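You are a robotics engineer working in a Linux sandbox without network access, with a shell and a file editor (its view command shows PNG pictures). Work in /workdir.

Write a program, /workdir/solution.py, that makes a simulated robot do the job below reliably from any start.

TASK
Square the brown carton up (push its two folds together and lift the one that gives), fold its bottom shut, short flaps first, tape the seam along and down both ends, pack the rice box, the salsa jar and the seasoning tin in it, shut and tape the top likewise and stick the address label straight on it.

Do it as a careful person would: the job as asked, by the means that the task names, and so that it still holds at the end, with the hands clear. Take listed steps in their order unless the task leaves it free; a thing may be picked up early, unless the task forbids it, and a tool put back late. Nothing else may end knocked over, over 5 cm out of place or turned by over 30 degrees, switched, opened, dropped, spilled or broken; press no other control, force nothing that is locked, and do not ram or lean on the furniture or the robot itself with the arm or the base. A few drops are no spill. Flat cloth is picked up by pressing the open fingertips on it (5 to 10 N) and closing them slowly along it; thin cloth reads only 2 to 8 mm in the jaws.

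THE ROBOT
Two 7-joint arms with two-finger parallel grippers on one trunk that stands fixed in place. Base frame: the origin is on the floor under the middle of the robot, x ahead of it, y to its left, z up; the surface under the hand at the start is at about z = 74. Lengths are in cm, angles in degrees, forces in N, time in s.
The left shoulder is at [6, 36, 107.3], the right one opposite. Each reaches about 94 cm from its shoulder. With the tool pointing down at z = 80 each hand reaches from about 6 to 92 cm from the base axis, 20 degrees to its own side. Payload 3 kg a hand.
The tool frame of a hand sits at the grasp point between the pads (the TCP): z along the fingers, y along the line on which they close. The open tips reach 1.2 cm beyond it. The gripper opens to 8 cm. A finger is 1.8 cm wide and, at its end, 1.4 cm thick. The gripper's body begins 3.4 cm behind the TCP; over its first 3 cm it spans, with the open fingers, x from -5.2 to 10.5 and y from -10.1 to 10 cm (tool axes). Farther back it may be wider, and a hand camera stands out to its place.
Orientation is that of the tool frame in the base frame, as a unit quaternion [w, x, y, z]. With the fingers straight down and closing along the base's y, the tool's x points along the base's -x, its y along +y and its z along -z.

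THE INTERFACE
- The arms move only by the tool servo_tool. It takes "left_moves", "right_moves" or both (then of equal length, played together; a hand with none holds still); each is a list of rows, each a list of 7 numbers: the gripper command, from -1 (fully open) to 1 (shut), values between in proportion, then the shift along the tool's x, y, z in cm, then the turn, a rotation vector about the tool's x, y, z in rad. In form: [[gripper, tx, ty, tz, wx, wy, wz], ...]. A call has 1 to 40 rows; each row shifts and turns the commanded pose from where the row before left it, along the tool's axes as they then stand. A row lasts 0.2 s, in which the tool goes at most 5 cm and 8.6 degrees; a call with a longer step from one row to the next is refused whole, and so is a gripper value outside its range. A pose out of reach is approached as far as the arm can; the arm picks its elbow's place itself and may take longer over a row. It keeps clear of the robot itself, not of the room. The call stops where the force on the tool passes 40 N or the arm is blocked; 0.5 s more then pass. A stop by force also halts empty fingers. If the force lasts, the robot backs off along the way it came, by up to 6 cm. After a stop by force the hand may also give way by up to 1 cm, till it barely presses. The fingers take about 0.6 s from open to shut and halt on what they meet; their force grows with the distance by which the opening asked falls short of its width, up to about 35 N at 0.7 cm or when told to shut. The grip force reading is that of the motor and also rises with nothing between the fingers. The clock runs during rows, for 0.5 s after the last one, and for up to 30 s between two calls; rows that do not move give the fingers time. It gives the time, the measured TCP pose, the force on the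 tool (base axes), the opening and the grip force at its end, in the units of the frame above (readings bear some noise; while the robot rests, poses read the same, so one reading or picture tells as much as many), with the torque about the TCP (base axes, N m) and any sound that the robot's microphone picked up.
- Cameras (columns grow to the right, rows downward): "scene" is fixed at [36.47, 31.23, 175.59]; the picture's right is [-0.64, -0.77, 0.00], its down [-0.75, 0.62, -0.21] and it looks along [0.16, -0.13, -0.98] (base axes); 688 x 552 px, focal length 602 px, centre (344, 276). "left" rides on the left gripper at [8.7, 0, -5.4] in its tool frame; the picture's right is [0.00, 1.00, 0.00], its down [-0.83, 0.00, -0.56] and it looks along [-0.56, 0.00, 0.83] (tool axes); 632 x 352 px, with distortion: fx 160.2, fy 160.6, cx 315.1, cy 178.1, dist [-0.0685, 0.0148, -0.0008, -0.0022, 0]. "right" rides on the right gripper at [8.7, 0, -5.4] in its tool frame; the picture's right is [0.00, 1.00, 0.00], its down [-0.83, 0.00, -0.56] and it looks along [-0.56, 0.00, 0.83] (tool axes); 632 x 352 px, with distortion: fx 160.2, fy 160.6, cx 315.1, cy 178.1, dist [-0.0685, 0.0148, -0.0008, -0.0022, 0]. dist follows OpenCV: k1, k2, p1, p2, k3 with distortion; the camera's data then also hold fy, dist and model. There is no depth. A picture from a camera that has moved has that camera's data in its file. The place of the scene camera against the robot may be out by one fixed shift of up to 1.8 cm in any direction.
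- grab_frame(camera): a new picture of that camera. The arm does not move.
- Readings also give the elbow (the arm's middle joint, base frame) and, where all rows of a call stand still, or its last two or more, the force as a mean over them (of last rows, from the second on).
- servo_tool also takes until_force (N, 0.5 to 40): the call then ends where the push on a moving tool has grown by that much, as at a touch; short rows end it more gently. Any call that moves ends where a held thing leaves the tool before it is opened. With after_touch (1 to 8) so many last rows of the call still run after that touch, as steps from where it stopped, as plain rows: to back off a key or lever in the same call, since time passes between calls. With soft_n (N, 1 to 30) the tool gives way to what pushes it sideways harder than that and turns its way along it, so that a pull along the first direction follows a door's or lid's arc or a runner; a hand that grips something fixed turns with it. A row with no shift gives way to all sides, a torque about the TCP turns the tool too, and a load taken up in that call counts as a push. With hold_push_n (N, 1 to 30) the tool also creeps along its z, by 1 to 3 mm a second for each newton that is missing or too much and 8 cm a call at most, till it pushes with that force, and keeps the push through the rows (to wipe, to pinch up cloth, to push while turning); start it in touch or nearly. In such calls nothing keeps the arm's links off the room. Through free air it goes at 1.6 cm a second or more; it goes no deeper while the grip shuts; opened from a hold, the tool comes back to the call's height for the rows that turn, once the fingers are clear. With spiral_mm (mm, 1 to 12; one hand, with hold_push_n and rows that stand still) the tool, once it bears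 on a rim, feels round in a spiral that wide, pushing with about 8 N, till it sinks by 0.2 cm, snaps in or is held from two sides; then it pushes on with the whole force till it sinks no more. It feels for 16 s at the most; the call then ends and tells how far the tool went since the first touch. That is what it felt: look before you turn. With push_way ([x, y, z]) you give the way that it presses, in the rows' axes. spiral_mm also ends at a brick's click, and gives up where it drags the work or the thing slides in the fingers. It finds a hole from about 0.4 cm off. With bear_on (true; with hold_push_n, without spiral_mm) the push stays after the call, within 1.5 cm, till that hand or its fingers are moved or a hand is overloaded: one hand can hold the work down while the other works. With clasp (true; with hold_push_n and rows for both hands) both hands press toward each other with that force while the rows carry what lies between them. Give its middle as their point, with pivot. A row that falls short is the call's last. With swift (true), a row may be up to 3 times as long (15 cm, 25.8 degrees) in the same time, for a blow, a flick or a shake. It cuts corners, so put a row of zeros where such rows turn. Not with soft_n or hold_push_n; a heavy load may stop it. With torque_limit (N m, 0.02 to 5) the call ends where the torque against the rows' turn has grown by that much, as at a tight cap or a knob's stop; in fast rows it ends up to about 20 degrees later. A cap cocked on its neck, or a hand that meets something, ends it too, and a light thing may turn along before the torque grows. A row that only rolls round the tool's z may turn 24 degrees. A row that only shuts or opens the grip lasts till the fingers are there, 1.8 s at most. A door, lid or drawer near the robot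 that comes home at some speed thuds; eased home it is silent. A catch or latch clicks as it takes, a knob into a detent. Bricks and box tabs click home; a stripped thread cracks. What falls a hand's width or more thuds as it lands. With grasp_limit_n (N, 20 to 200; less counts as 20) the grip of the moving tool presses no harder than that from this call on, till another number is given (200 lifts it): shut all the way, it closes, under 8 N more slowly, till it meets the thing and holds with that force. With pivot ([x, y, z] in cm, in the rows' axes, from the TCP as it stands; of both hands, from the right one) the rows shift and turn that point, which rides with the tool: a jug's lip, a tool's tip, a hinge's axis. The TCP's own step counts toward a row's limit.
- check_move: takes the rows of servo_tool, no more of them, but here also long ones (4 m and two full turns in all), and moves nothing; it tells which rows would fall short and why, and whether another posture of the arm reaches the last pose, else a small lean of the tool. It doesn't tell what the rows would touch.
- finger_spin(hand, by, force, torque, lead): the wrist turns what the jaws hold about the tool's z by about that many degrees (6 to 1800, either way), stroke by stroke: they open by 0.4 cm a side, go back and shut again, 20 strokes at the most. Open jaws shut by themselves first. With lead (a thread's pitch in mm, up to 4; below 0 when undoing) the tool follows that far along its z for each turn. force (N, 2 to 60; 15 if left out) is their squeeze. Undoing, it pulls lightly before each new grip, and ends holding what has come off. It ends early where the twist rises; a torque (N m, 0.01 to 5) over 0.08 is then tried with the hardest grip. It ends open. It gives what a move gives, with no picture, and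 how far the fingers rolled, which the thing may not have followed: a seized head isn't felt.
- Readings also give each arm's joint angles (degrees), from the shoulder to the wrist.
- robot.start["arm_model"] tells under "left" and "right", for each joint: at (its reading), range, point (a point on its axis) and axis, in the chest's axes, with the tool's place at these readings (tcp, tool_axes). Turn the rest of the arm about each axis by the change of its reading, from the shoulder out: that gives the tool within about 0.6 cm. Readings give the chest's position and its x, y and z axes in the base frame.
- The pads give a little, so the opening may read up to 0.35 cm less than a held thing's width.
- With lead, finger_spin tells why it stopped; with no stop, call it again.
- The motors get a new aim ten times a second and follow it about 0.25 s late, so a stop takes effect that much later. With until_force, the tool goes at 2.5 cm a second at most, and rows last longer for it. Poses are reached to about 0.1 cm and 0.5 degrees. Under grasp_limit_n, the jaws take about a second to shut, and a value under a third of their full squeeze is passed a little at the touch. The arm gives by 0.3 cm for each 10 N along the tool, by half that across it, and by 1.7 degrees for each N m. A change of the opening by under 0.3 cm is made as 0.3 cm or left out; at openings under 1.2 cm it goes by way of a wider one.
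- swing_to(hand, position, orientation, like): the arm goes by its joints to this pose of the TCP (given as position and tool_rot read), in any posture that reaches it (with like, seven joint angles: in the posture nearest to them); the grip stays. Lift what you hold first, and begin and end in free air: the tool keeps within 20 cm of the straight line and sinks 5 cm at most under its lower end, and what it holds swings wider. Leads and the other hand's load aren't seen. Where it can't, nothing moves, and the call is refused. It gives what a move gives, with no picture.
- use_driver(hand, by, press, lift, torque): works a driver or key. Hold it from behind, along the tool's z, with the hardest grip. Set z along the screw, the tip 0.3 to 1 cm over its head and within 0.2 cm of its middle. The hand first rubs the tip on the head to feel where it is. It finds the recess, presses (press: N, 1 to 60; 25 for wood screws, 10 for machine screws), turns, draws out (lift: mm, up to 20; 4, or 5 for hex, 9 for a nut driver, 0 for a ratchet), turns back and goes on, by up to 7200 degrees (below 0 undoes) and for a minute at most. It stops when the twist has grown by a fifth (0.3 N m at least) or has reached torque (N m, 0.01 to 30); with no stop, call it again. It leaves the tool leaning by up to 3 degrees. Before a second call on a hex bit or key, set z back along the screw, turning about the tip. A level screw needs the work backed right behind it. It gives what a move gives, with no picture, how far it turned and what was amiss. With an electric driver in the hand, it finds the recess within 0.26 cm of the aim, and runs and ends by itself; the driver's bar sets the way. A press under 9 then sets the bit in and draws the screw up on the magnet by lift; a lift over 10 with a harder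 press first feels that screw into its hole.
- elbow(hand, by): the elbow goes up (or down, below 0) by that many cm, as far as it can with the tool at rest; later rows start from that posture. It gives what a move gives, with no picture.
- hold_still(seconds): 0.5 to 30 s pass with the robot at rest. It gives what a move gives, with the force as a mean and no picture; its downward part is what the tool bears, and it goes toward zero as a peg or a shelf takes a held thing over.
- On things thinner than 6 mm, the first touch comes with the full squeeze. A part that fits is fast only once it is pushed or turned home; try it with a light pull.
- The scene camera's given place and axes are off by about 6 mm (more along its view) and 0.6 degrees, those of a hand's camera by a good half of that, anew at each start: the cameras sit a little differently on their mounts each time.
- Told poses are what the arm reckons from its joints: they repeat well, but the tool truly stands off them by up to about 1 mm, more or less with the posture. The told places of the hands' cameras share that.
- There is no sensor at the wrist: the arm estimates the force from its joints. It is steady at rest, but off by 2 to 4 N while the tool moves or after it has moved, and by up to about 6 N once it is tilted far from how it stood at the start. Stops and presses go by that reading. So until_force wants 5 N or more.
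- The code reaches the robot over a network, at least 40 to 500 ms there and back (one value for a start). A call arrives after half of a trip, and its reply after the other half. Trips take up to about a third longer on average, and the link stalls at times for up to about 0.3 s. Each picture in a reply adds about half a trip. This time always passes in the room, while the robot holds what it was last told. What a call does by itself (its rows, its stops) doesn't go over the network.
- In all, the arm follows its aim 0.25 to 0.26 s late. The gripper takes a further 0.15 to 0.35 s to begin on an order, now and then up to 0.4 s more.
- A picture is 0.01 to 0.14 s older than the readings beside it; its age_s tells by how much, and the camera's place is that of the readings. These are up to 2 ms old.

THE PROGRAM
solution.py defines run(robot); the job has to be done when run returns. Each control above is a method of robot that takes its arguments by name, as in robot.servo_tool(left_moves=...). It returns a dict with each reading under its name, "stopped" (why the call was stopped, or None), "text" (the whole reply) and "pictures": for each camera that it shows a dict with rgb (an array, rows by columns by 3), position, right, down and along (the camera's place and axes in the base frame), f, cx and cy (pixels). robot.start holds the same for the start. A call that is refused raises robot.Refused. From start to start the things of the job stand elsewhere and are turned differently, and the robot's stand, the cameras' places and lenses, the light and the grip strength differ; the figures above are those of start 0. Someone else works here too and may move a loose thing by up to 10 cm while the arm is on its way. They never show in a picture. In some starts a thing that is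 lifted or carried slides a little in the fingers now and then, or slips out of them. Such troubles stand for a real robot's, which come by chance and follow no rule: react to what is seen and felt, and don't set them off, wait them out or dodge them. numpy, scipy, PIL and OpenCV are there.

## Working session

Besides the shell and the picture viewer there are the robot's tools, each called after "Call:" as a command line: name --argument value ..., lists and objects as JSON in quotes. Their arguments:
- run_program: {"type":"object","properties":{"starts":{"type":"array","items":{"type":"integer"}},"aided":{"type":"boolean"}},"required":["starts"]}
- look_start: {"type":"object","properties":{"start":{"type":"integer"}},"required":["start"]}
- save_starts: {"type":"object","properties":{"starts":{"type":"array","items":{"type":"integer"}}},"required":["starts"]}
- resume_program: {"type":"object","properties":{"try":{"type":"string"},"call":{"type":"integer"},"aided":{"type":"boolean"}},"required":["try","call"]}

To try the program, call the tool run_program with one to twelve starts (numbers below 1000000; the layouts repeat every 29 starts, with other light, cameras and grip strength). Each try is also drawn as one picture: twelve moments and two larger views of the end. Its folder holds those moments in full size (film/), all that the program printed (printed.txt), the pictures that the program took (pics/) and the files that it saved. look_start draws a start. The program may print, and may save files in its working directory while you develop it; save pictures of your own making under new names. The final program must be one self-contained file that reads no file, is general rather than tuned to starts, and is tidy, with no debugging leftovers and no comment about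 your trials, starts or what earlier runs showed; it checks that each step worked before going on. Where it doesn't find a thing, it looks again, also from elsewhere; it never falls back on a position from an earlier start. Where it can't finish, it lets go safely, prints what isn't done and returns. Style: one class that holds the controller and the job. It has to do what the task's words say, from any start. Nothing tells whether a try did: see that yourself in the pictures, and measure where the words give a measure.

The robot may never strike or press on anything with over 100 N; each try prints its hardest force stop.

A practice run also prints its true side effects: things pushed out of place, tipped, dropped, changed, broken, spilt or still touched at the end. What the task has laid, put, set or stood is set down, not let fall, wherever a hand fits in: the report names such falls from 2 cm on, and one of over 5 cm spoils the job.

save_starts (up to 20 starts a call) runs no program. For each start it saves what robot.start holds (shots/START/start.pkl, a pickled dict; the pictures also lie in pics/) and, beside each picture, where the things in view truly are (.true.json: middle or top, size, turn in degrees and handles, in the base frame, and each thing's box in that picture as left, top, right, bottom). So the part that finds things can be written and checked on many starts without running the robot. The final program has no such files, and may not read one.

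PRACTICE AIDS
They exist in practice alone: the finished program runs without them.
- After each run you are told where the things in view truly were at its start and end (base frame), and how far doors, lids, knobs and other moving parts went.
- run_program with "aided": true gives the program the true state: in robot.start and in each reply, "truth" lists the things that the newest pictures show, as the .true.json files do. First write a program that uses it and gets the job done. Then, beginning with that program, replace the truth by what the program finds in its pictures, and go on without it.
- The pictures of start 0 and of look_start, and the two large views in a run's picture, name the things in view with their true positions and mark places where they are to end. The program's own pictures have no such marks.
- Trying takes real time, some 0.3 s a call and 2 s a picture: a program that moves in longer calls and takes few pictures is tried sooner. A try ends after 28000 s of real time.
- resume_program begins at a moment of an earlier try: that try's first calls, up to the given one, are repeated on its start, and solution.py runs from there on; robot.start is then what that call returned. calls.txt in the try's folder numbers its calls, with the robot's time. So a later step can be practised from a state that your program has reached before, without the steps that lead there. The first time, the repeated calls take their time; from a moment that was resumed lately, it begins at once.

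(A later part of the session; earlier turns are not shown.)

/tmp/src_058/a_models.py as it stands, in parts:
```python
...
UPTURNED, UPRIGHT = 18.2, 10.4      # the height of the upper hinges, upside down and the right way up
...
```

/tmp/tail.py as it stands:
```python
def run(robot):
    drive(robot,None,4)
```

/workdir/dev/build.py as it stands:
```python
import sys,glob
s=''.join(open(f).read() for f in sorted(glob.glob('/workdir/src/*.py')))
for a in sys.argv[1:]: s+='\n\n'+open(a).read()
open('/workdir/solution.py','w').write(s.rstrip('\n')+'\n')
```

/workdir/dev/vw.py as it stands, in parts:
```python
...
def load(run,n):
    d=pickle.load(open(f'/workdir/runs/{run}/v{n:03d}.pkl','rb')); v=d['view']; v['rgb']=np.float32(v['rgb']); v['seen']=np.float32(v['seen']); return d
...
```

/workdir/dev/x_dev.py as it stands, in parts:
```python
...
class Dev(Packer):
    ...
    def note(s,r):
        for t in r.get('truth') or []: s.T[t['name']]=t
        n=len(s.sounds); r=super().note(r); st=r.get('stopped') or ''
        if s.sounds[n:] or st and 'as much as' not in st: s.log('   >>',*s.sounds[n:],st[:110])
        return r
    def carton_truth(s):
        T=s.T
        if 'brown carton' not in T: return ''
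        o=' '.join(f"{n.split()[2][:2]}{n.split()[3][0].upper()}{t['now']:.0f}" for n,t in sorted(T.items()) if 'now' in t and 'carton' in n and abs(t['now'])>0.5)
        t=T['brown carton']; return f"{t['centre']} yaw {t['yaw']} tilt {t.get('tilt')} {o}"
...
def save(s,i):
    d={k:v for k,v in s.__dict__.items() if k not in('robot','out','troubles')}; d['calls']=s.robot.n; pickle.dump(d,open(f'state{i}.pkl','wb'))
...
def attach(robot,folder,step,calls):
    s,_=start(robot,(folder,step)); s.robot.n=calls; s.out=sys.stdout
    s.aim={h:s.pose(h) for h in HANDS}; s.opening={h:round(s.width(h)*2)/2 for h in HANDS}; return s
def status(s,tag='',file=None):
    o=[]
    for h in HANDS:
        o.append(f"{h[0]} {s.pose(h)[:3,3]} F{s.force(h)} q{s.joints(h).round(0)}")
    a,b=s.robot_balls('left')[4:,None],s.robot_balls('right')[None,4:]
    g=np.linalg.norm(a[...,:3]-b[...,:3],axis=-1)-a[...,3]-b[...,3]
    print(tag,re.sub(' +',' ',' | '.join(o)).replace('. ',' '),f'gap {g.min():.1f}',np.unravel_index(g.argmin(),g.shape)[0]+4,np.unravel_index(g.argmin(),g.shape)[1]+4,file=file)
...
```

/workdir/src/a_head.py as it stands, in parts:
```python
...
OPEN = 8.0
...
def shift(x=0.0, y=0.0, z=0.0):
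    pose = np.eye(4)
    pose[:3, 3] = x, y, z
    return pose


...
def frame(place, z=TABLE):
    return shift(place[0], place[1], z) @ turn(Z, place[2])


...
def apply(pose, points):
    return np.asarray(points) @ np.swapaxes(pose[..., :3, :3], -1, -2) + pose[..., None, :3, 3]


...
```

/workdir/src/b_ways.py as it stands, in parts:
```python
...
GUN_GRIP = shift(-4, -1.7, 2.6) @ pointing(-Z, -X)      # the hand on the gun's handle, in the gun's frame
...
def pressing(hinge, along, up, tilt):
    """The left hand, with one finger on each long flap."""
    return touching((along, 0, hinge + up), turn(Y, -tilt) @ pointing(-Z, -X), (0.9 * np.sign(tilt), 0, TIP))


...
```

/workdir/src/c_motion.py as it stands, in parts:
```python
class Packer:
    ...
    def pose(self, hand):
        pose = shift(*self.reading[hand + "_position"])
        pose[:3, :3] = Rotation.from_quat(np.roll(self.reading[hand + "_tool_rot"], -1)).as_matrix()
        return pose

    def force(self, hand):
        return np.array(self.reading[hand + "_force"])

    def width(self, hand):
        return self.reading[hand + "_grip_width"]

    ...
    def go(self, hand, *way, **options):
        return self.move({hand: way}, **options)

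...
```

```bash
cd /workdir; cat src/b_sight.py; cat dev/x_dev.py; cat dev/go.sh; cat dev/lg
```

```text
def project(view, points):
    """The pixels at which a view shows points."""
    local = apply(np.linalg.inv(view["eye"]), np.reshape(points, (-1, 3)))
    x, y = np.clip(local[:, :2] / np.maximum(local[:, 2:], 1e-3), -2.6, 2.6).T
    k1, k2, p1, p2, k3 = view["dist"]
    r2 = x * x + y * y
    gain = 1 + r2 * (k1 + r2 * (k2 + r2 * k3))
    u = view["cx"] + view["f"] * (x * gain + 2 * p1 * x * y + p2 * (r2 + 2 * x * x))
    v = view["cy"] + view["fy"] * (y * gain + 2 * p2 * x * y + p1 * (r2 + 2 * y * y))
    return np.stack([u, v], -1).reshape(np.shape(points)[:-1] + (2,)).astype(np.float32)


def sample(image, pixels):
    return cv2.remap(image, pixels, None, cv2.INTER_LINEAR)


def rays(view, pixels):
    lens = np.array([[view["f"], 0, view["cx"]], [0, view["fy"], view["cy"]], [0, 0, 1]])
    flat = cv2.undistortPoints(np.float64(pixels).reshape(-1, 1, 2), lens, np.float64(view["dist"]))[:, 0]
    out = np.c_[flat, np.ones(len(flat))] @ view["eye"][:3, :3].T
    return (out / np.linalg.norm(out, axis=1, keepdims=True)).reshape(np.shape(pixels)[:-1] + (3,))


def level(view, points, z):
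    """Where the lines of sight to points cross the height z."""
    eye = view["eye"][:3, 3]
    return eye[:2] + (points[:, :2] - eye[:2]) * (z - eye[2]) / np.minimum(points[:, 2:] - eye[2], -1e-3)


def make_view(picture, correction=(0, 0, 0)):
    eye = shift(*np.add(picture["position"], correction))
    eye[:3, :3] = np.column_stack([picture["right"], picture["down"], picture["along"]])
    return dict(picture, eye=eye, rgb=np.float32(picture["rgb"]))


def mount_error(picture, tool):
    """How far a hand's camera sits from its told place, by where the open fingers' dark pads end."""
    view = make_view(picture)
    light = np.log(cv2.GaussianBlur(view["rgb"].mean(2), (0, 0), 0.8) + 20)
    corners = np.array(PAD_EDGE)
    shares = np.linspace(0.1, 0.9, 9)[:, None, None]
    edge = (corners[:-1] + shares * np.diff(corners, axis=0)).reshape(-1, 3)
    edge = np.r_[edge, edge * (1, -1, 1)]
    outward = np.float32(np.sign(edge[:, 1:2]) * (1.6, 0))
    best = np.zeros(3)
    for step in (0.1, 0.02):
        errors = best + step * np.array(list(itertools.product(range(-11, 12), repeat=3)))
        pixels = project(view, apply(tool, edge - errors[:, None]))
        contrast = sample(light, pixels + outward) - sample(light, pixels - outward)
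        best = errors[np.argmax(np.tanh(contrast / 0.7).sum(1))]
    return best


def prepare_view(view, balls):
    """Mark what the robot hides, and scale the colours so that the table's grey becomes 1."""
    height, width = view["rgb"].shape[:2]
    sight = rays(view, np.dstack(np.meshgrid(np.arange(1.5, width, 4), np.arange(1.5, height, 4))))
    towards = balls[:, :3] - view["eye"][:3, 3]
    spare = (towards ** 2).sum(1) - (balls[:, 3] + 0.4) ** 2
    hidden = (sight @ towards[spare > 4].T > np.sqrt(spare[spare > 4])).any(-1) | (sight[..., 2] > -0.3)
    view["seen"] = cv2.resize(np.float32(~hidden), (width, height))
    colours = cv2.resize(view["rgb"], hidden.shape[::-1], interpolation=cv2.INTER_AREA)
    greys = colours[~hidden & (sight[..., 2] < -0.6)]
    greys = greys[(greys.min(1) > 0.78 * greys.max(1)) & (greys.mean(1) > 55)]
    if len(greys) > 50:
        view["rgb"] = view["rgb"] / np.float32(np.median(greys, 0))
    return view


def evidence(rgb, colours):
    """How well each pixel has one of the named colours, from -1 to 1."""
    hue, saturation, brightness = cv2.split(cv2.cvtColor(rgb, cv2.COLOR_RGB2HSV))
    best = np.full_like(hue, -1)
    for colour in colours.split():
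        hues, saturations, values = COLOURS[colour]
        value = brightness
        if colour == "silver":      # it differs from the table next to it only by a little more red
            value = (rgb[..., 0] / np.median(np.r_[rgb[..., 0][(saturation < 0.2) & (value > 0.7)], 1])) ** 2
        margins = [(saturation - saturations[0]) / 0.1, (saturations[1] - saturation) / 0.1,
                   (value - values[0]) / 0.2, (values[1] - value) / 0.15]
        if hues:
            margins.append((np.ptp(hues) / 2 - np.abs(wrap(hue - np.mean(hues)))) / 4)
        best = np.maximum(best, np.min(margins, 0))
    return np.float32(np.minimum(best, 1))


def outlines(view, model, place, z):
    pose = frame(place)
    return [level(view, apply(pose, points), z) for _, points in model]


def matcher(views, model, places, reach, scale):
    """A function that tells how well a model matches the views, within a reach of these places.

    Each view is laid out flat at the model's top, with `scale` pixels to the cm. The model is painted
    on it part by part, with a rim round it that should have none of its colours.
    """
    z = TABLE + max(points[:, 2].max() for _, points in model)
    colours, sheets = list(dict(model)), []
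    for view in views:
        cover = np.concatenate([np.concatenate(outlines(view, model, place, z)) for place in places])
        low, high = cover.min(0) - reach, cover.max(0) + reach
        xs, ys = np.meshgrid(*(np.arange(a, min(b, a + 120), 1 / scale) for a, b in zip(low, high)))
        pixels = project(view, np.dstack([xs, ys, np.full_like(xs, z)]))
        rgb, seen = sample(view["rgb"], pixels), sample(view["seen"], pixels)
        maps = [evidence(rgb, colour) * seen for colour in colours]
        weight = 1 / np.sum((view["eye"][:3, 3] - (*places[0][:2], z)) ** 2)
        sheets.append((view, low, weight, seen, [-np.max(maps, 0), *maps]))

    def match(place):
        """For the rim and for each colour: the evidence in it, the area that is seen, and its whole area."""
        totals = np.zeros((len(colours) + 1, 3))
        for view, low, weight, seen, maps in sheets:
            canvas = np.zeros(seen.shape, np.uint8)
            hulls = [cv2.convexHull(np.int32(np.round((outline - low) * scale * 16)))
                     for outline in outlines(view, model, place, z)]
            cv2.polylines(canvas, hulls, True, 1, int(2 * RIM * scale), shift=4)
            for (colour, _), hull in zip(model, hulls):
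                cv2.fillConvexPoly(canvas, hull, colours.index(colour) + 2, shift=4)
            for index, values in enumerate(maps):
                mask = cv2.compare(canvas, index + 1, cv2.CMP_EQ)
                area = weight * cv2.countNonZero(mask)
                totals[index] += area * cv2.mean(values, mask)[0], area * cv2.mean(seen, mask)[0], area
        return totals

    return match


def climb(score, place, steps, rounds):
    """Go uphill from a place, with steps that are halved so many times."""
    place, steps, best = np.array(place, float), np.array(steps, float), score(place)
    for _ in range(rounds):
        for _ in range(8):
            start = best
            for move in np.r_[np.diag(steps), -np.diag(steps)]:
                value = score(place + move) if move.any() else best
                if value > best:
                    place, best = place + move, value
            if best == start:
                break
        steps /= 2
    return place


def fit(views, name, starts, fine=True):
    """Fit a thing's model to the views from some places: the best place, and its merit up to 1."""
    model = MODELS[name]
    size = np.ptp(np.concatenate([points for _, points in model])[:, :2], axis=0).max()
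    lever = 0 if name == "jar" else 115 / size
    stages = [(4 + size / 6, 2 + 16 / size, 0.6 + size / 30, 3), (2.5, 4 + 60 / size, 0.3, 4)]
    for reach, scale, step, rounds in stages[:1 + fine]:
        match = matcher(views, model, starts, reach, scale)

        def score(place):
            totals = match(place).sum(0)
            return totals[0] / (totals[2] + 1e-9)

        ends = [climb(score, start, (step, step, step * lever), rounds) for start in sorted(starts, key=score)[-2:]]
        starts = [max(ends, key=score)]
    x, y, yaw = starts[0]
    totals = match(starts[0])
    rim, body = totals[0], totals[1:].sum(0)
    parts = totals[1:, 0] / (totals[1:, 1] + 0.03 * body[2] + 1e-9)
    merit = (rim[0] / (rim[1] + 1e-9) + body[0] / (body[1] + 1e-9) + parts.min()) / 3
    return np.array([x, y, wrap(yaw)]), merit * min(1, 2.5 * body[1] / (body[2] + 1e-9))


def search(views, name, centre, radius, blocks):
    """Fit a thing from patches within a radius and outside the blocks: the best place and its merit."""
    xs, ys = np.meshgrid(*(np.arange(c - radius, c + radius, 0.4) for c in centre[:2]))
    found = []
    for colours, points in MODELS[name]:
        colour = colours.split()[0]
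        middle, expected = points.mean(0), cv2.contourArea(cv2.convexHull(np.float32(points[:, :2])))
        patches, tried = [], []
        for view in views if colour != "silver" else ():
            pixels = project(view, np.dstack([xs, ys, np.full_like(xs, TABLE + middle[2])]))
            mask = evidence(sample(view["rgb"], pixels), colour) * sample(view["seen"], pixels) > 0
            mask = cv2.morphologyEx(np.uint8(mask), cv2.MORPH_CLOSE, np.ones((3, 3), np.uint8))
            _, _, stats, centres = cv2.connectedComponentsWithStats(mask)
            patches += zip(np.abs(np.log(0.16 * stats[1:, 4] / expected)), (xs[0, 0], ys[0, 0]) + 0.4 * centres[1:])
        for misfit, spot in sorted(patches, key=lambda patch: patch[0]):
            free = 25 < np.linalg.norm(spot) < 115 and clearance(np.array([*spot, TABLE + 0.5, 0]), blocks) > 0
            if free and misfit < 2 and len(tried) < 10 and all(np.linalg.norm(spot - other) > 2 for other in tried):
                tried.append(spot)
                found.append(fit(views, name, [(*spot - apply(turn(Z, yaw), [middle])[0, :2], yaw)
                                               for yaw in YAWS.get(name, range(0, 360, 20))], False))
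    if not found:
        return None, -1
    return fit(views, name, [max(found, key=lambda item: item[1])[0]])


def flat_turn(views, place):
    """0 if the flat carton shows the slots between its flaps left of its middle, else 180."""
    xs, ys = np.meshgrid(np.r_[-12:-6:0.3, 6:12:0.3], np.arange(2, 5, 0.1))
    depths = []
    for yaw in (0, 180):
        points = apply(frame(place) @ turn(Z, yaw), np.dstack([xs, ys, np.full_like(xs, 0.9)]))
        lines = [sample(view["rgb"], project(view, points)).mean((1, 2)) for view in views]
        depths.append(sum(1 - line.min() / np.median(line) for line in lines))
    return 0 if depths[0] > depths[1] else 180


def shows_tape(views, pose, line):
    """Whether each point (x, z) of a line in the carton's frame is more orange than the card on both sides."""
    points = np.array([apply(pose, [(x, y, z) for y in (-1.2, -0.6, 0.6, 1.2, -5.5, -4.5, 4.5, 5.5)]) for x, z in line])
    found = np.zeros(len(line), bool)
    for view in views:
        rgb = sample(view["rgb"], project(view, points)) + 0.02
        tint = np.log(rgb[..., 0] / rgb[..., 2])
        found |= np.median(tint[:, :4], 1) - np.median(tint[:, 4:], 1) > 0.22
    return found.all()


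def table_edge(views, points, angles):
    """The table's edge beyond the points in one of some directions: (direction, distance), or None."""
    best, found = 0.45, None
    for angle in angles:
        local = apply(turn(Z, -angle), points)
        along, out = np.meshgrid(np.linspace(local[:, 1].min(), local[:, 1].max(), 80), local[:, 0].max() + np.arange(-5, 30, 0.5))
        grid = apply(turn(Z, angle), np.dstack([out, along, np.full_like(out, TABLE)]))
        steps, seen = 0, 0
        for view in views:
            pixels = project(view, grid)
            rgb, shown = np.log(sample(view["rgb"], pixels) + 0.1), sample(view["seen"], pixels) > 0.99
            shown = shown[:-3] & shown[3:]
            grey = (np.ptp(rgb[:-3], axis=-1) < 0.25) & (np.abs(rgb[:-3].mean(-1)) < 0.6)
            steps += (shown * grey * np.minimum(np.abs(rgb[3:] - rgb[:-3]).max(-1) / 0.3, 1) ** 2).sum(1)
            seen += shown.sum(1)
        scores = np.convolve(steps / (seen + 10), np.ones(3) / 3, "same")
        if scores.max() > best:
            best, found = scores.max(), (angle, out[scores.argmax(), 0] + 0.75)
    return found


def table_of(views, places):
    """The table as half planes (a, b, c) with ax + by + c < 0; where no edge is seen, the things bound it."""
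    points = np.concatenate([apply(frame(place), points) for name, place in places.items() if name != "leaflet"
                             for _, points in MODELS[name]])
    near = table_edge(views, points, np.degrees(np.arctan2(*-places["flat"][1::-1])) + np.arange(-50, 50))
    if near is None:
        return ConvexHull(points[:, :2]).equations
    edges = [table_edge(views, points, [angle]) or (angle, apply(turn(Z, -angle), points)[:, 0].max())
             for angle in near[0] + np.arange(0, 360, 90)]
    return np.array([(cos(angle), sin(angle), -distance) for angle, distance in edges])
import pickle,time,os,glob,traceback,sys,re
np.set_printoptions(precision=1, suppress=True, linewidth=170)
NAMES={'rice':'rice box','jar':'salsa jar','tin':'seasoning tin','gun':'red tape gun','label':'address label','leaflet':'leaflet'}
class Count:
    def __init__(s,r): s.r=r; s.n=0; s.start=r.start; s.Refused=r.Refused
    def __getattr__(s,k):
        f=getattr(s.r,k)
        def g(**kw):
            t=time.time()
            try: r=f(**kw)
            except s.Refused as e:
                if k!='swing_to': Dev.me.log('     REFUSED',k,str(e)[:200])
                raise
            s.n+=1
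            if k=='check_move' and 'every row' not in r['text']: Dev.me.log('     check',f'{time.time()-t:.1f}s',r['text'][:230])
            return r
        return g
_fit,_shows=fit,shows_tape
def shows_tape(views,pose,line):
    r=_shows(views,pose,line); Dev.me.log('  tape?',np.array(line[0]),r); return r
def fit(views,name,*a):
    r=_fit(views,name,*a)
    if name=='stuck label':
        s=Dev.me; t=s.T.get('address label'); s.log('  stuck label',r[0],f'{r[1]:.2f}',t and (t['centre'],t['yaw'],t['tilt'],t['foot_top_z']),s.T.get('brown carton front top flap',{}).get('centre'))
    return r
class Dev(Packer):
    T={}; QUIET=False; nv=0; issues=[]; STRICT=False
    def log(s,*a): print(f"[{s.robot.n} t{s.reading['time']:.0f}]",*a,file=s.out); s.out.flush()
    def note(s,r):
        for t in r.get('truth') or []: s.T[t['name']]=t
        n=len(s.sounds); r=super().note(r); st=r.get('stopped') or ''
        if s.sounds[n:] or st and 'as much as' not in st: s.log('   >>',*s.sounds[n:],st[:110])
        return r
    def carton_truth(s):
        T=s.T
        if 'brown carton' not in T: return ''
        o=' '.join(f"{n.split()[2][:2]}{n.split()[3][0].upper()}{t['now']:.0f}" for n,t in sorted(T.items()) if 'now' in t and 'carton' in n and abs(t['now'])>0.5)
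        t=T['brown carton']; return f"{t['centre']} yaw {t['yaw']} tilt {t.get('tilt')} {o}"
    def snap(s,h):
        v=super().snap(h); s.nv+=1
        pickle.dump(dict(view=dict(v,rgb=np.float16(v['rgb']),seen=np.float16(v['seen'])),T=dict(s.T),places=dict(s.places),state=s.state,hand=h,pose=s.pose(h)),open(f'v{s.robot.n:03d}.pkl','wb'))
        return v
    def track(s,views,name,model=None,**k):
        old=s.places[name].copy(); r=super().track(views,name,model,**k); p=s.places[name]; t=s.T.get(NAMES.get(name))
        show=name=='carton' or len(views)==1 or np.linalg.norm((p-old)[:2])>0.8
        m=show and _fit(views,model or name,[p])[1]
        if name=='carton': s.log('  see',model,p,f'{m:.2f}','moved',p-old,s.carton_truth())
        elif show: s.log('  see',name,p,f'{m:.2f}','moved',p-old,'err',t and (p[:2]-t['centre'][:2]).round(2).tolist(),t and round(wrap(p[2]-t['yaw'],90),1))
        return r
    def inspect(s,*states):
        v=super().inspect(*states)
        if len(states)>1: s.log('  merits',*[f"{m}={_fit(v,m,[s.places['carton']])[1]:.2f}" for m in states])
        return v
    def choose(s,*options):
        t=time.process_time(); c=super().choose(*options)
        s.log('  chose',[x.args[4:] if isinstance(x,partial) else x if not isinstance(x,np.ndarray) or x.ndim==1 else x[:3,[0,3]].T.ravel() for x in c if not isinstance(x,list)] if isinstance(c,tuple) else c,f'{time.process_time()-t:.0f}s'); return c
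    def move(s,ways,*a,**k):
        moved=[h for h in ways if len(ways)==1 or not np.allclose(ways[h][-1],s.aim[h],atol=.01)]
        try: return super().move(ways,*a,**k)
        finally:
            if (k.get('rest') or k.get('until_force')) and not s.QUIET: s.log('     mv',*[f"{h[0]} {s.pose(h)[:3,3]} F{s.force(h)} w{s.width(h)}" for h in ways if h in moved])
    def feel(s,h,d,force,enough=bool):
        a=s.aim[h]; s.QUIET=True; f0=s.force(h); H=[]
        def e(): H.append(round(float((f0-s.force(h))@d),1)); return enough()
        try: super().feel(h,d,force,e)
        finally: s.QUIET=False; s.log('     felt',round((s.aim[h]-a)[:3,3]@d,1),H[-6:],round(float((f0-s.force(h))@d),1),'w',s.width(h))
    def swing(s,h,*a):
        try: super().swing(h,*a)
        except s.robot.Refused as e: s.log('     refused',h,s.joints(h).round(0),a[1].round(0),len(a),str(e)[:140]); raise
        len(a)==2 and s.log('     swing',h,s.joints(h).round(0),'off',np.abs(s.joints(h)-a[1]).max().round(0))
    def let_go(s):
        e=sys.exc_info()[1]; where=[f.name for f in traceback.extract_tb(e.__traceback__)][1:]
        s.log('TROUBLE',repr(e)[:150],where); status(s,'',s.out); s.issues.append(f'{s.step}@{s.robot.n}:{str(e)[:60]}'); super().let_go()
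def start(robot,resume=None):
    robot=Count(robot); first=0
    s=Dev(robot) if not resume else Dev.__new__(Dev)
    if resume:
        folder,first=resume; folder=glob.glob(f'/workdir/runs/{folder}*')[0]
        d=pickle.load(open(f'{folder}/state{first}.pkl','rb')); s.__dict__.update(dict(held=None,shunned={h:[] for h in HANDS}),**d); s.robot=robot; robot.n=d['calls']; s.troubles=RuntimeError,robot.Refused
    s.out=open('log.txt','w'); s.note(robot.start); Dev.me=s
    return s,first
def save(s,i):
    d={k:v for k,v in s.__dict__.items() if k not in('robot','out','troubles')}; d['calls']=s.robot.n; pickle.dump(d,open(f'state{i}.pkl','wb'))
def drive(robot,resume=None,last=99):
    s,first=start(robot,resume); t0=time.time()
    for i,(name,step,worked) in enumerate(s.steps()):
        if i<first: continue
        save(s,i); s.step=i
        if i>last: break
        s.log('STEP',i,name)
        def check():
            try: r=worked()
            except s.troubles as e: s.log('CHECK ERROR',repr(e)[:150]); s.issues.append(f'{i}@{s.robot.n}:check {str(e)[:50]}'); raise
            if not r: s.log('NOT DONE'); s.issues.append(f'{i}@{s.robot.n}:notdone')
            return r
        try: trouble=s.attempt(step,check)
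        except Exception as e: s.log(traceback.format_exc()[-900:]); trouble=repr(e)
        if trouble: save(s,99); print('FAILED',i,name,trouble[:150]); break
        if i==0: s.log(s.places,s.table.round(2).tolist())
    else: save(s,i+1); print('all done')
    if s.issues: print(*s.issues[:8],sep=' | ')
    s.log('END real',round(time.time()-t0)); return s
def attach(robot,folder,step,calls):
    s,_=start(robot,(folder,step)); s.robot.n=calls; s.out=sys.stdout
    s.aim={h:s.pose(h) for h in HANDS}; s.opening={h:round(s.width(h)*2)/2 for h in HANDS}; return s
def status(s,tag='',file=None):
    o=[]
    for h in HANDS:
        o.append(f"{h[0]} {s.pose(h)[:3,3]} F{s.force(h)} q{s.joints(h).round(0)}")
    a,b=s.robot_balls('left')[4:,None],s.robot_balls('right')[None,4:]
    g=np.linalg.norm(a[...,:3]-b[...,:3],axis=-1)-a[...,3]-b[...,3]
    print(tag,re.sub(' +',' ',' | '.join(o)).replace('. ',' '),f'gap {g.min():.1f}',np.unravel_index(g.argmin(),g.shape)[0]+4,np.unravel_index(g.argmin(),g.shape)[1]+4,file=file)
def shot(s,cam,name,key='address'):
    from PIL import Image
    r=s.note(s.robot.grab_frame(camera=cam)); Image.fromarray(r['pictures'][cam]['rgb']).save(name+'.png')
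    P=np.linalg.inv(frame(s.places['carton']))
    print(name,*[(apply(P,[x['centre']])[0].round(1).tolist(),round(wrap(x.get('yaw',0)-s.places['carton'][2],90),1),x.get('tilt'),x.get('foot_top_z')) for x in r.get('truth') or [] if key in x['name']])
#!/bin/sh
# usage: go.sh "args of drive" [appendix]
cd /workdir; printf 'def run(robot):\n    drive(robot%s)\n' "${1:+,$1}" > /tmp/tail.py; python dev/build.py dev/x_dev.py ${2:-/tmp/tail.py}; python -c "import ast;ast.parse(open('solution.py').read())"
#!/bin/sh
# lg run_startN fromStep [toStep]
sed -n "/STEP $2 /,/STEP ${3:-99} /p" /workdir/runs/$1/log.txt | grep '^\[\|^ l \|Error' | grep -v '\^\^\|~~' | sed 's/  */ /g; s/\[ /[/g; s/ \]/]/g; s/np.float64//g; s/array//g' | cut -c1-${W:-190}
```

```bash
cd /workdir; W=200 dev/lg 063_start15 4 | head -70
```

```text
[80 t178] STEP 4 tape its bottom
[80 t178] chose [0, ([58.1, -23.8, 6.6]), None] 0s
[80 t178] chose ['right', ([-1. , 0. , 0. , -4. , -1.7, 2.6]), 2.2, 4.6] 0s
[85 t187] mv r [34.7 -64.4 86.7] F[-1.4 -0.1 4.5] w4.6
[86 t187] see gun [39.2 -63.7 -12.1] 0.73 moved [0.2 -0.1 0.1] err [0.16, -0.11] -0.1
[87 t189] mv r [34.9 -64.5 81.7] F[-0.1 -1.1 3.2] w4.6
[88 t189] see gun [39. -63.6 -12.1] 0.72 moved [-0.2 0.1 0.] err [-0.03, 0.04] -0.1
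[89 t192] mv r [34.9 -64.5 76.7] F[-0.8 -1.1 4.4] w4.6
[90 t194] mv r [34.9 -64.5 76.7] F[-0.1 -1.3 4.6] w2.2
[91 t195] mv r [34.8 -64.5 78.7] F[-1.6 -0.5 -2.9] w2.2
[96 t205] mv l [50.7 -24.7 100.8] F[1. -2.4 0.7] w8.0 r [76.5 -21.7 120.5] F[-4.6 4.9 -0.2] w2.2
[97 t206] mv l [50.6 -24.8 95.2] F[1.8 -2. 10.5] w7.98
[98 t208] mv l [50.6 -24.8 94.1] F[0.8 -2. 12.4] w7.87
[99 t210] mv r [75.3 -21.8 106.5] F[-4.5 5.2 -0.2] w2.2
[100 t211] mv r [75.3 -21.8 106.5] F[-4.6 5.3 -0.3] w2.2
[116 t227] felt 3.2 [6.7, 6.6, 5.5, 6.3, 5.7, 6.8] 6.8 w 2.41
[117 t230] mv r [75.3 -21.8 107.2] F[-2.7 2.5 -1.6] w2.2
[133 t245] felt 3.2 [3.0, 4.1, 4.5, 4.5, 4.6, 5.3] 5.3 w 2.39
[133 t245] TROUBLE RuntimeError('the right hand feels nothing') ['tape', 'start_tape', 'feel', 'feel']
 l [50.6 -24.9 94] F[-1.8 -1.7 10.5] q[-70 -70 110 89 36 42 53.] | r [72.3 -22.2 107.2] F[2.4 4.5 -0.4] q[131 -56 -119 91 45 74 64.] gap 13.2 28 14
[139 t256] swing right [-36. -27. -7. 138. -4. 68. -29.] off 1.0
[143 t260] mv r [34.9 -64.5 79.1] F[0. -1.3 -0.1] w2.2
[144 t263] mv r [34.8 -64.5 76.7] F[0.5 -2.7 0.9] w2.2
[146 t266] mv r [34.8 -64.5 76.9] F[0.9 -1.5 1.8] w4.6
[150 t272] swing left [-22. -4. 56. 107. 7. 85. 21.] off 2.0
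[154 t274] see bottom folded [51.7 -24. 4.9] 0.84 moved [-6.4 -0.1 -1.7] [51.2, -16.0, 87.1] yaw -175.0 tilt 90 baB49 baT1 baW90 frB52 frT1 leB87 leW90 riB87 riW90
[154 t274] merits bottom taped=0.75 bottom folded=0.84
[154 t274] NOT DONE
[154 t274] chose [(2.6246957945315774), ([58., -24., 6.]), (18.2,)] 1s
[157 t284] mv l [50.6 -10.2 88.9] F[0.3 -1.8 0.5] w8.0 r [53. -37.7 88.9] F[-0.1 0.9 1.7] w8.0
[158 t286] mv l [50.8 -12.4 88.9] F[-0.9 -1.9 0.5] w8.0 r [52.8 -35.4 88.8] F[-3.3 0.4 2.7] w8.0
[159 t288] mv l [51.2 -14.1 88.8] F[-1.7 10.1 0.7] w8.0 r [52.7 -33.8 89.] F[-1.1 -9.5 1.8] w8.0
[160 t292] mv l [57.2 -14.2 88.9] F[-2.4 8.6 1.1] w8.0 r [59.1 -33.8 88.9] F[-3.2 -9. 1.9] w8.0
[161 t294] mv l [56.6 -10.7 88.9] F[0.3 -3.2 0.2] w8.0 r [59.5 -37.2 88.8] F[-2.2 4.6 3.8] w8.0
[162 t296] mv l [56.4 -9.2 102.9] F[0. -1.6 0.4] w8.0 r [59.7 -38.8 102.8] F[-0.8 2.5 3.6] w8.0
[167 t301] see bottom folded [51.8 -24.3 5.6] 0.82 moved [-6.2 -0.3 -0.4] [51.2, -16.5, 87.1] yaw -174.0 tilt 90 baB49 baT1 baW90 frB52 frT1 leB87 leW90 riB87 riW90
[167 t301] chose ['right', ([-1. , 0. , 0. , -4. , -1.7, 2.6]), 2.2, 4.6] 0s
[172 t310] mv r [35.4 -64.5 86.6] F[-1.7 -2.3 1.6] w4.6
[173 t310] see gun [39.7 -63.8 -12.1] 0.73 moved [0.2 0. 0.6] err [0.21, -0.09] -0.1
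[174 t311] mv r [35.5 -64.5 81.6] F[-0.4 0.5 4.1] w4.6
[175 t311] see gun [39.6 -63.7 -12.1] 0.71 moved [-0.1 0.1 0.] err [0.13, -0.01] -0.1
[176 t314] mv r [35.6 -64.5 76.6] F[-1.4 0.2 2.6] w4.6
[177 t316] mv r [35.5 -64.5 76.6] F[-0.6 -1.3 1.4] w2.2
[178 t317] mv r [35.5 -64.6 78.5] F[-1.6 -1.4 -3.6] w2.2
[180 t320] TROUBLE RuntimeError('it is out of reach') ['tape', 'enter']
 l [36 42 115.] F[0.2 -1.3 -0.2] q[-12 -47 0 148 0 79 -12.] | r [35.8 -64.8 111.9] F[1 -2 -3.6] q[-25 -26 -16 137 -8 70 -25.] gap 47.8 4 5
[183 t325] swing right [22. -47. -52. 135. -36. 81. -1.] off 3.0
[187 t329] mv r [35.4 -64.7 79.1] F[1.1 -1.1 1.3] w2.2
[188 t332] mv r [35.5 -64.7 76.6] F[-0.7 0.1 3.5] w2.2
[190 t335] mv r [35.4 -64.6 76.8] F[0.4 0.2 2.] w4.6
[197 t342] see bottom folded [51.6 -24.3 5.3] 0.82 moved [-0.1 0. -0.4] [51.2, -16.5, 87.1] yaw -174.0 tilt 90 baB49 baT1 baW90 frB52 frT1 leB87 leW90 riB87 riW90
[197 t342] see tin [86.5 -29.4 156.] 0.49 moved [1.1 -0.5 -8.5] err [1.75, -0.15] -44.0
[197 t342] merits bottom taped=0.73 bottom folded=0.82
[197 t342] NOT DONE
[197 t342] chose [(2.6247016073603446), ([58., -24., 6.]), (18.2,)] 2s
[200 t352] mv l [50.3 -10.5 88.9] F[0.2 -2.1 0.1] w8.0 r [52.9 -38. 88.9] F[-0.9 2.2 4.8] w8.0
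[201 t353] mv l [50.5 -12.7 88.9] F[-0.2 -2.6 0.3] w8.0 r [52.7 -35.8 88.9] F[-1.8 -0.7 4.] w8.0
[202 t356] mv l [50.9 -14.4 88.8] F[-2. 8.5 0.2] w8.0 r [52.6 -34. 88.9] F[0.6 -9.4 3.] w8.0
[203 t359] mv l [57.2 -14.2 88.8] F[-1.8 8.4 -0.1] w8.0 r [59.1 -33.8 88.9] F[-0.5 -9.5 3.] w8.0
[204 t361] mv l [56.6 -10.7 88.9] F[-0.7 -1.6 0.3] w8.0 r [59.4 -37.3 88.9] F[-3.4 3.4 2.4] w8.0
[205 t363] mv l [56.4 -9.2 102.9] F[-0.3 -2. 0.4] w8.0 r [59.5 -38.7 102.9] F[-1.7 1.6 5.4] w8.0
[210 t368] see bottom folded [51.7 -24.3 5.1] 0.82 moved [-6.3 -0.3 -0.9] [51.1, -16.4, 87.1] yaw -174.0 tilt 90 baB49 baT1 baW90 frB52 frT1 leB87 leW90 riB87 riW90
[210 t368] chose ['right', ([-1. , 0. , 0. , -4. , -1.7, 2.6]), 2.2, 4.6] 0s
[211 t372] swing left [32. -57. -31. 146. -25. 86. 16.] off 1.0
[216 t378] mv r [35.2 -64.4 86.7] F[-0.7 0.4 1.8] w4.6
[217 t378] see gun [39.7 -63.6 -12.1] 0.74 moved [0.2 0.1 0.6] err [0.16, 0.0] -0.1
[218 t379] mv r [35.4 -64.3 81.7] F[-2.4 -1.7 2.1] w4.6
[219 t379] see gun [39.7 -63.6 -12.1] 0.72 moved [0. 0. 0.] err [0.16, 0.0] -0.1
[220 t382] mv r [35.4 -64.4 76.7] F[1.2 0.6 3.1] w4.6
[221 t384] mv r [35.4 -64.4 76.7] F[1.5 -0.2 2.8] w2.2
```

```bash
cd /workdir; for s in 1 20 27 8; do echo == $s; W=200 dev/lg 063_start$s 4 | grep -B4 -A3 felt | head -24; done; python - <<'E'
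import json,glob
f=sorted(glob.glob('/workdir/shots/15/pics/*scene*.true.json'))[0]
for t in json.load(open(f)) if isinstance(json.load(open(f)),list) else json.load(open(f)).get('things',[]):
    print(t)
E
```

```text
== 1
[126 t284] mv l [46.7 20.6 93.9] F[-3.3 -0.6 20.1] w7.88
[127 t287] mv r [71.3 17.6 106.5] F[1.1 -4.7 0.] w2.18
[128 t288] mv r [71.3 17.6 106.5] F[1. -4.7 0.] w2.18
[135 t295] >> heard: rip 
[135 t295] felt 1.4 [-0.1, -0.2, -0.2, 1.5, 2.3, 3.9] 3.9 w 2.18
[136 t297] >> heard: rip 
[136 t297] mv r [70. 17.7 109.9] F[5.3 -4.7 -2.] w2.18
[137 t301] mv r [68. 18.1 112.5] F[0.1 -5.2 -0.6] w2.18
[143 t307] >> heard: rip 
[143 t307] felt 1.2 [-0.1, -0.9, 0.1, 0.4, 2.3] 7.1 w 2.18
[144 t311] >> heard: rip, rip, rip 
[144 t311] mv r [55.6 19.6 111.5] F[1.4 -4.2 7.8] w2.18
[145 t314] mv l [55.3 36.2 103.7] F[-2.5 -0.2 1.2] w7.98
--
[149 t328] >> heard: rip 
[149 t328] mv r [29.4 22.8 105.6] F[0.6 -5.1 5.5] w2.18
[150 t331] mv r [26.9 23.1 103.5] F[1. -3.9 1.1] w2.18
[158 t340] >> heard: rip 
[158 t340] felt 1.6 [1.0, 0.9, 1.0, 0.3, 1.9, 3.8] 5.2 w 2.18
[159 t342] >> heard: rip 
[159 t342] mv r [28.4 22.9 100.2] F[-4.2 -4. 0.5] w2.18
[160 t344] >> heard: snap 
== 20
[123 t238] mv l [44.6 14.5 93.8] F[0.7 0.3 17.3] w7.87
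[124 t240] mv r [69.3 13.5 106.4] F[-1.4 0.5 -3.1] w2.19
[125 t241] mv r [69.3 13.5 106.4] F[-1.3 0.4 -3.3] w2.19
[131 t247] >> heard: rip 
[131 t247] felt 1.2 [-0.5, 0.6, 0.1, 0.9, 2.1, 4.4] 4.4 w 2.19
[132 t249] >> heard: rip 
[132 t249] mv r [68.2 13.4 109.8] F[2.3 0.6 -4.] w2.19
[133 t252] mv r [66.1 13.7 112.4] F[-1.6 0.3 -3.8] w2.19
[138 t257] >> heard: rip 
[139 t258] felt 1.2 [0.4, 0.8, 1.1, 0.5, 4.8] 9.2 w 2.19
[140 t262] >> heard: rip, rip, rip 
[140 t262] mv r [53.9 14.1 111.5] F[-0.2 1.1 5.3] w2.19
[141 t265] mv l [52. 30.7 103.7] F[0.4 -0.2 -0.9] w7.98
--
[145 t278] mv r [27.4 15.2 105.4] F[-0.6 1.1 3.3] w2.21
[146 t281] mv r [24.9 15.4 103.3] F[-2.7 0.6 -3.2] w2.19
[152 t287] >> heard: rip 
[156 t291] >> heard: rip 
[159 t294] felt 2.6 [1.3, 4.0, 3.3, 4.0, 4.0, 4.9] 5.1 w 2.3
[160 t296] >> heard: rip 
[160 t296] mv r [27.3 15.3 100.] F[-7.1 1.5 -2.9] w2.3
[161 t298] >> heard: snap 
== 27
[132 t258] mv l [50.9 14.6 93.8] F[0.7 2.8 16.2] w7.88
[133 t260] mv r [75.6 12. 106.4] F[2.3 0.9 -6.5] w2.18
[134 t261] mv r [75.6 12. 106.5] F[3. 1. -6.3] w2.18
[140 t266] >> heard: rip 
[140 t266] felt 1.2 [-0.6, -1.7, -2.7, -1.4, -0.0, 1.1] 1.1 w 2.18
[141 t268] >> heard: rip 
[141 t268] mv r [74.4 12.1 109.9] F[2.8 1.8 -8.6] w2.18
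[142 t272] mv r [72.3 12.4 112.5] F[0.8 0.6 -6.1] w2.18
[148 t277] >> heard: rip 
[149 t278] felt 1.4 [-0.1, 1.3, 1.5, 0.7, 1.5, 3.4] 7.3 w 2.18
[150 t282] >> heard: rip, rip, rip 
[150 t282] mv r [60. 13.7 111.3] F[2.4 0.3 2.7] w2.18
[151 t285] mv l [59.3 30.3 103.5] F[1.3 1.1 -1.2] w8.0
--
[154 t297] mv l [65.6 13.5 95.8] F[-1.7 1.1 15.3] w7.92
[155 t299] >> heard: rip 
[155 t299] mv r [33.8 16.6 105.3] F[1.7 2.3 0.9] w2.18
[156 t302] mv r [31.3 16.9 103.1] F[1.3 2.6 -6.1] w2.18
[162 t308] felt 1.2 [0.0, 0.2, 2.1, 0.5, 3.0] 5.2 w 2.18
[163 t310] >> heard: rip 
[163 t310] mv r [32.5 16.8 99.8] F[-3.5 2.1 -5.4] w2.18
[164 t312] >> heard: snap 
== 8
[108 t256] mv l [43.3 13.6 93.9] F[1.4 -0.9 16.6] w7.88
[109 t258] mv r [68.1 13.9 106.3] F[0.6 0.2 -4.6] w2.18
[110 t260] mv r [68.1 13.9 106.3] F[0.6 0.2 -4.6] w2.18
[118 t269] >> heard: rip 
[118 t269] felt 1.6 [-1.1, -0.9, 0.5, 0.8, 3.3, 3.9] 3.9 w 2.18
[119 t271] >> heard: rip 
[119 t271] mv r [66.6 13.8 109.9] F[4.2 1.2 -4.1] w2.18
[120 t274] mv r [64.5 13.9 112.4] F[1.4 -0.1 -7.4] w2.18
[125 t280] >> heard: rip 
[125 t280] felt 1.0 [1.7, 1.8, 1.6, 3.2] 8.6 w 2.18
[126 t284] >> heard: rip, rip, rip 
[126 t284] mv r [52.1 13.7 111.6] F[-0.2 1.1 2.9] w2.18
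[127 t288] mv l [49.4 30.1 104.] F[-1.9 -0.4 0.3] w8.0
--
[131 t302] >> heard: rip 
[131 t302] mv r [25.6 13.4 105.5] F[0.3 0.1 0.9] w2.18
[132 t305] mv r [23.2 13.3 103.5] F[-0.9 0.5 -4.9] w2.18
[139 t313] >> heard: rip 
[142 t316] felt 2.0 [-0.7, -2.0, 2.3, 4.0, 3.5, 4.8] 6.5 w 2.21
[143 t318] >> heard: rip 
[143 t318] mv r [25.1 13.3 100.2] F[-6.6 1.5 -4.4] w2.21
[144 t321] >> heard: snap 
--
[180 t382] mv l [43.4 13.4 93.8] F[-0.3 -0.1 14.7] w8.0
{'name': 'rice box', 'centre': [83.7, 5.5, 77.6], 'size': [10.5, 4.0, 7.2], 'yaw': -152.0, 'tilt': 0, 'foot_top_z': [74.0, 81.2], 'box': [91, 294, 178, 355]}
{'name': 'brown carton inside', 'top': [61.9, -20.1, 82.3], 'size': [21.8, 14.8], 'yaw': -116.0}
{'name': 'salsa jar', 'centre': [33.9, -43.3, 77.5], 'size': [5.4, 5.4, 7.0], 'yaw': -112.0, 'tilt': 0, 'foot_top_z': [74.0, 81.0], 'box': [578, 373, 619, 404]}
{'name': 'seasoning tin', 'centre': [84.8, -29.3, 77.7], 'size': [5.6, 3.4, 7.4], 'yaw': -70.0, 'tilt': 0, 'foot_top_z': [74.0, 81.4], 'box': [292, 164, 329, 218]}
{'name': 'address label', 'centre': [89.6, -13.5, 81.5], 'size': [7.6, 11.4, 0.0], 'yaw': -98.0, 'tilt': 0, 'foot_top_z': [81.4, 81.6], 'box': [173, 177, 249, 258]}
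{'name': 'brown carton back bottom flap', 'centre': [50.7, -32.4, 75.1], 'handles': [[46.1, -34.3, 75.1]], 'moves': 'turns', 'axis': [-0.44, -0.9, 0.0], 'pivot': [54.3, -34.2, 75.1], 'now': 0.0, 'shut_open': [90.0, 0.0], 'box': [385, 305, 538, 384]}
{'name': 'brown carton left bottom flap', 'centre': [59.6, -15.1, 74.8], 'handles': [[55.6, -16.0, 74.9]], 'moves': 'turns', 'axis': [-0.44, -0.9, 0.03], 'pivot': [63.3, -16.9, 74.8], 'now': 0.0, 'shut_open': [90.0, 0.0], 'box': [285, 332, 393, 404]}
{'name': 'brown carton front bottom flap', 'centre': [57.7, -18.1, 74.2], 'handles': [[56.5, -13.3, 74.2]], 'moves': 'turns', 'axis': [0.44, 0.9, 0.0], 'pivot': [61.4, -19.9, 74.2], 'now': 0.0, 'shut_open': [90.0, 0.0], 'box': [299, 335, 437, 406]}
{'name': 'brown carton back wall', 'centre': [58.8, -36.5, 75.1], 'moves': 'turns', 'axis': [-0.9, 0.44, 0.0], 'pivot': [53.8, -46.8, 74.9], 'now': 178.0, 'shut_open': [90.0, 0.0], 'box': [368, 245, 525, 335]}
{'name': 'brown carton left wall', 'centre': [67.5, -19.0, 74.8], 'moves': 'turns', 'axis': [-0.9, 0.44, 0.0], 'pivot': [63.9, -26.1, 74.9], 'now': 2.0, 'shut_open': [90.0, 0.0], 'box': [272, 276, 383, 354]}
```

```bash
cd /workdir; cat > /tmp/e1.py <<'E'
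def gun_truth(s,tag):
    from PIL import Image
    for cam in ('scene','left','right'):
        r=s.note(s.robot.grab_frame(camera=cam)); Image.fromarray(r['pictures'][cam]['rgb']).save(f'{tag}_{cam}.png')
    P=np.linalg.inv(frame(s.places['carton']))
    g=s.T['red tape gun']; print(tag,{k:v for k,v in g.items() if k!='box'}); print('  in carton',apply(P,[g['centre']])[0], 'expected',apply(P@s.pose('right')@np.linalg.inv(GUN_GRIP),[(0,0,3)])[0],s.carton_truth())
    print('  walls',[(n[13:],apply(P,[t['centre']])[0].round(2).tolist()) for n,t in s.T.items() if 'carton' in n and 'centre' in t])
def run(robot):
    s=attach(robot,'063_start15',4,100); s.opening['right']=0; s.opening['left']=OPEN
    s.aim['left']=frame(s.places['carton'])@pressing(UPTURNED,-7.5,-0.35,40)
    gun_truth(s,'a')
    status(s)
    P=frame(s.places['carton']); d=-P[:3,0]; clear=s.aim['right']
    for dy in (0,0.6,-0.6,1.2,-1.2):
        s.QUIET=True; s.go('right',shift(*P[:3,1]*dy)@clear,step=.5,rest=1); f0=s.force('right'); H=[]
        for i in range(9):
            s.go('right',shift(*d*.2)@s.aim['right'],rest=1); H.append(round(float((f0-s.force('right'))@d),1))
            if s.sounds[-1:] and 'rip' in s.sounds[-1]: break
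        print(dy,H,s.width('right'),s.sounds[-1:])
        if dy==0: gun_truth(s,'b')
        if s.sounds[-1:] and 'rip' in s.sounds[-1]: break
E
dev/go.sh "" /tmp/e1.py; grep -n "^10[0-1]\|^ *10[0-1]" runs/063_start15/calls.txt | cut -c1-200
```

```text
100:100 211.4 s servo_tool
101:101 212.6 s servo_tool
```

Call:
resume_program --try "063_start15" --call 100 --aided true

```text
start 15: the program ran to its end; ended at 266 s after 56 calls; force stops 0; side effects: parcel back bottom is still touched; parcel front bottom is still touched; parcel gun is still touched; picture: runs/064_start15/film.png
truly, at the start (base frame, cm): rice box middle [83.7, 5.5, 77.6], turned -152.0 degrees; brown carton inside top [61.9, -20.1, 82.3], turned -116.0 degrees; salsa jar middle [33.9, -43.3, 77.5], turned -112.0 degrees; seasoning tin middle [84.8, -29.3, 77.7], turned -70.0 degrees; address label middle [89.6, -13.5, 81.5], turned -98.0 degrees; brown carton back bottom flap middle [50.7, -32.4, 75.1], turned to 0.0 degrees (shut 90.0, open 0.0); brown carton left bottom flap middle [59.6, -15.1, 74.8], turned to 0.0 degrees (shut 90.0, open 0.0); brown carton front bottom flap middle [57.7, -18.1, 74.2], turned to 0.0 degrees (shut 90.0, open 0.0); brown carton back wall middle [58.8, -36.5, 75.1], turned to 178.0 degrees (shut 90.0, open 0.0); brown carton left wall middle [67.5, -19.0, 74.8], turned to 2.0 degrees (shut 90.0, open 0.0)
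truly, at the end (base frame, cm): brown carton middle [57.4, -15.6, 87.2], turned -174.0 degrees; rice box middle [83.7, 5.5, 77.6], turned -152.0 degrees; brown carton inside top [58.3, -23.7, 91.6], turned -174.0 degrees; salsa jar middle [33.9, -43.3, 77.5], turned -112.0 degrees; address label middle [89.6, -13.5, 81.5], turned -98.0 degrees; brown carton right bottom flap middle [50.7, -24.6, 91.8], turned to 89.7 degrees (shut 90.0, open 0.0); red tape gun middle [75.6, -22.2, 102.5], turned 84.0 degrees; brown carton right wall middle [46.7, -25.0, 87.1], turned to 90.0 degrees (shut 90.0, open 0.0); brown carton back bottom flap middle [58.7, -27.8, 92.3], turned to 88.6 degrees (shut 90.0, open 0.0); brown carton front bottom flap middle [57.8, -19.6, 92.3], turned to 89.5 degrees (shut 90.0, open 0.0); brown carton back wall middle [59.2, -31.9, 87.2], turned to 90.0 degrees (shut 90.0, open 0.0); brown carton left bottom flap middle [65.8, -22.9, 91.9], turned to 89.7 degrees (shut 90.0, open 0.0); brown carton right top flap middle [46.7, -25.0, 78.4], turned to 0.0 degrees (shut 90.0, open 0.0); brown carton front top flap middle [57.4, -15.7, 78.0], turned to 0.8 degrees (shut 90.0, open 0.0); brown carton left wall middle [69.9, -22.5, 87.2], turned to 90.0 degrees (shut 90.0, open 0.0); label feeder middle [92.2, -13.8, 77.7], turned -98.0 degrees
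truly, parts that move: brown carton back bottom flap turns from 90 (shut) to 0 (open) degrees: 0 at the start, 0 to 90.3 on the way, 88.6 at the end; brown carton left bottom flap turns from 90 (shut) to 0 (open) degrees: 0 at the start, 0 to 162.8 on the way, 89.7 at the end; brown carton front bottom flap turns from 90 (shut) to 0 (open) degrees: 0 at the start, 0 to 90.3 on the way, 89.5 at the end; brown carton back wall turns from 90 (shut) to 0 (open) degrees: 178 at the start, 45 to 178 on the way, 90 at the end; brown carton left wall turns from 90 (shut) to 0 (open) degrees: 2 at the start, 2 to 135 on the way, 90 at the end; brown carton left top flap turns from 90 (shut) to 0 (open) degrees: 0 at the start, -0.3 to 0 on the way, -0.3 at the end; brown carton front top flap turns from 90 (shut) to 0 (open) degrees: 0 at the start, 0 to 1.3 on the way, 0.8 at the end; brown carton back top flap turns from 90 (shut) to 0 (open) degrees: 0 at the start, -0.3 to 0.8 on the way, 0.7 at the end
a {'name': 'red tape gun', 'centre': [76.9, -20.6, 102.8], 'size': [30.7, 12.5, 5.8], 'yaw': 97.0, 'tilt': 107, 'foot_top_z': [87.2, 118.3], 'handles': [[75.5, -23.6, 111.7]]}
  in carton [19.   1.  28.8] expected [19.  -0.4 28.5] [57.5, -15.6, 87.1] yaw -174.0 tilt 90 baB87 baT1 baW90 frB88 frT1 leB90 leW90 riB90 riW90
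  walls [('back bottom flap', [0.21, -4.05, 18.4]), ('front bottom flap', [0.25, 4.1, 18.3]), ('back wall', [0.14, -8.17, 13.1]), ('left bottom flap', [7.92, -0.11, 17.9]), ('back top flap', [0.15, -8.07, 4.0]), ('front top flap', [0.41, 8.11, 4.0]), ('left wall', [11.94, -0.17, 13.2]), ('left top flap', [11.94, -0.17, 4.4]), ('', [0.32, 8.22, 13.1]), ('right bottom flap', [-7.35, 0.15, 17.8]), ('right wall', [-11.37, 0.21, 13.1]), ('right top flap', [-11.37, 0.21, 4.4])]
 l [ 50.6 -24.8 94 ] F[ 0.6 -2.6 10.8] q[-70 -70 110 89 36 41 53.] | r [ 75.3 -21.8 106.5] F[-4.6 5.3 -0.3] q[ 136 -61 -120 81 42 75 68.] gap 13.2 33 5
0 [-0.5, -0.3, 0.3, 3.3, 5.1, 6.1, 6.4, 6.0, 6.4] 2.24 []
b {'name': 'red tape gun', 'centre': [75.5, -20.8, 102.8], 'size': [30.7, 12.5, 5.8], 'yaw': 86.0, 'tilt': 107, 'foot_top_z': [87.0, 118.6], 'handles': [[73.6, -23.7, 111.7]]}
  in carton [17.6  1.  28.8] expected [17.4 -0.4 28.6] [57.5, -15.7, 87.2] yaw -174.0 tilt 90 baB88 baT1 baW90 frB89 frT1 leB90 leW90 riB90 riW90
  walls [('back bottom flap', [0.1, -4.14, 18.4]), ('front bottom flap', [0.15, 4.11, 18.3]), ('back wall', [0.14, -8.17, 13.2]), ('left bottom flap', [7.81, -0.19, 17.9]), ('back top flap', [0.15, -8.07, 4.0]), ('front top flap', [0.31, 8.12, 4.0]), ('left wall', [11.84, -0.16, 13.2]), ('left top flap', [11.94, -0.17, 4.4]), ('', [0.31, 8.12, 13.2]), ('right bottom flap', [-7.45, 0.16, 17.8]), ('right wall', [-11.48, 0.12, 13.1]), ('right top flap', [-11.48, 0.12, 4.4])]
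0.6 [2.3, 3.8, 4.3, 5.9, 7.0, 7.1, 7.3, 7.6, 8.7] 2.24 []
-0.6 [0.7, 0.6, -0.2, 1.3, 2.9, 4.3, 4.3, 5.5, 6.0] 2.26 []
1.2 [0.7, 1.0, 0.7, 2.8, 3.5, 4.6, 4.1, 4.0, 4.3] 2.26 []
-1.2 [0.6, 0.6, 1.4, 2.6, 4.3, 4.8, 3.7, 4.1, 4.8] 2.24 []
```

```bash
cd /workdir; ls runs/064_start15; python - <<'E'
from PIL import Image
ims=[Image.open(f'/workdir/runs/064_start15/a_{c}.png') for c in ('scene','left','right')]
m=Image.new('RGB',(688+632,704)); m.paste(ims[0],(0,0)); m.paste(ims[1],(688,0)); m.paste(ims[2],(688,352)); m.save('/tmp/m.png')
E
grep -n "finger_force\|grip" runs/063_start15/calls.txt | head -3; grep -rn "finger_force" dev/*.py | head -3
```

```text
a_left.png
a_right.png
a_scene.png
b_left.png
b_right.png
b_scene.png
calls.txt
film
film.png
log.txt
pics
printed.txt
solution.py
dev/base.py:84:        print(tag,'t=%.1f'%L['time'],*[f"| {h[0]} {s.pos(h)} F{s.force(h)} w{L[h+'_grip_width']} g{L[h+'_finger_force']}" for h in('left','right')],(L.get('stopped') or '')[:75],L.get('heard') or '')
```

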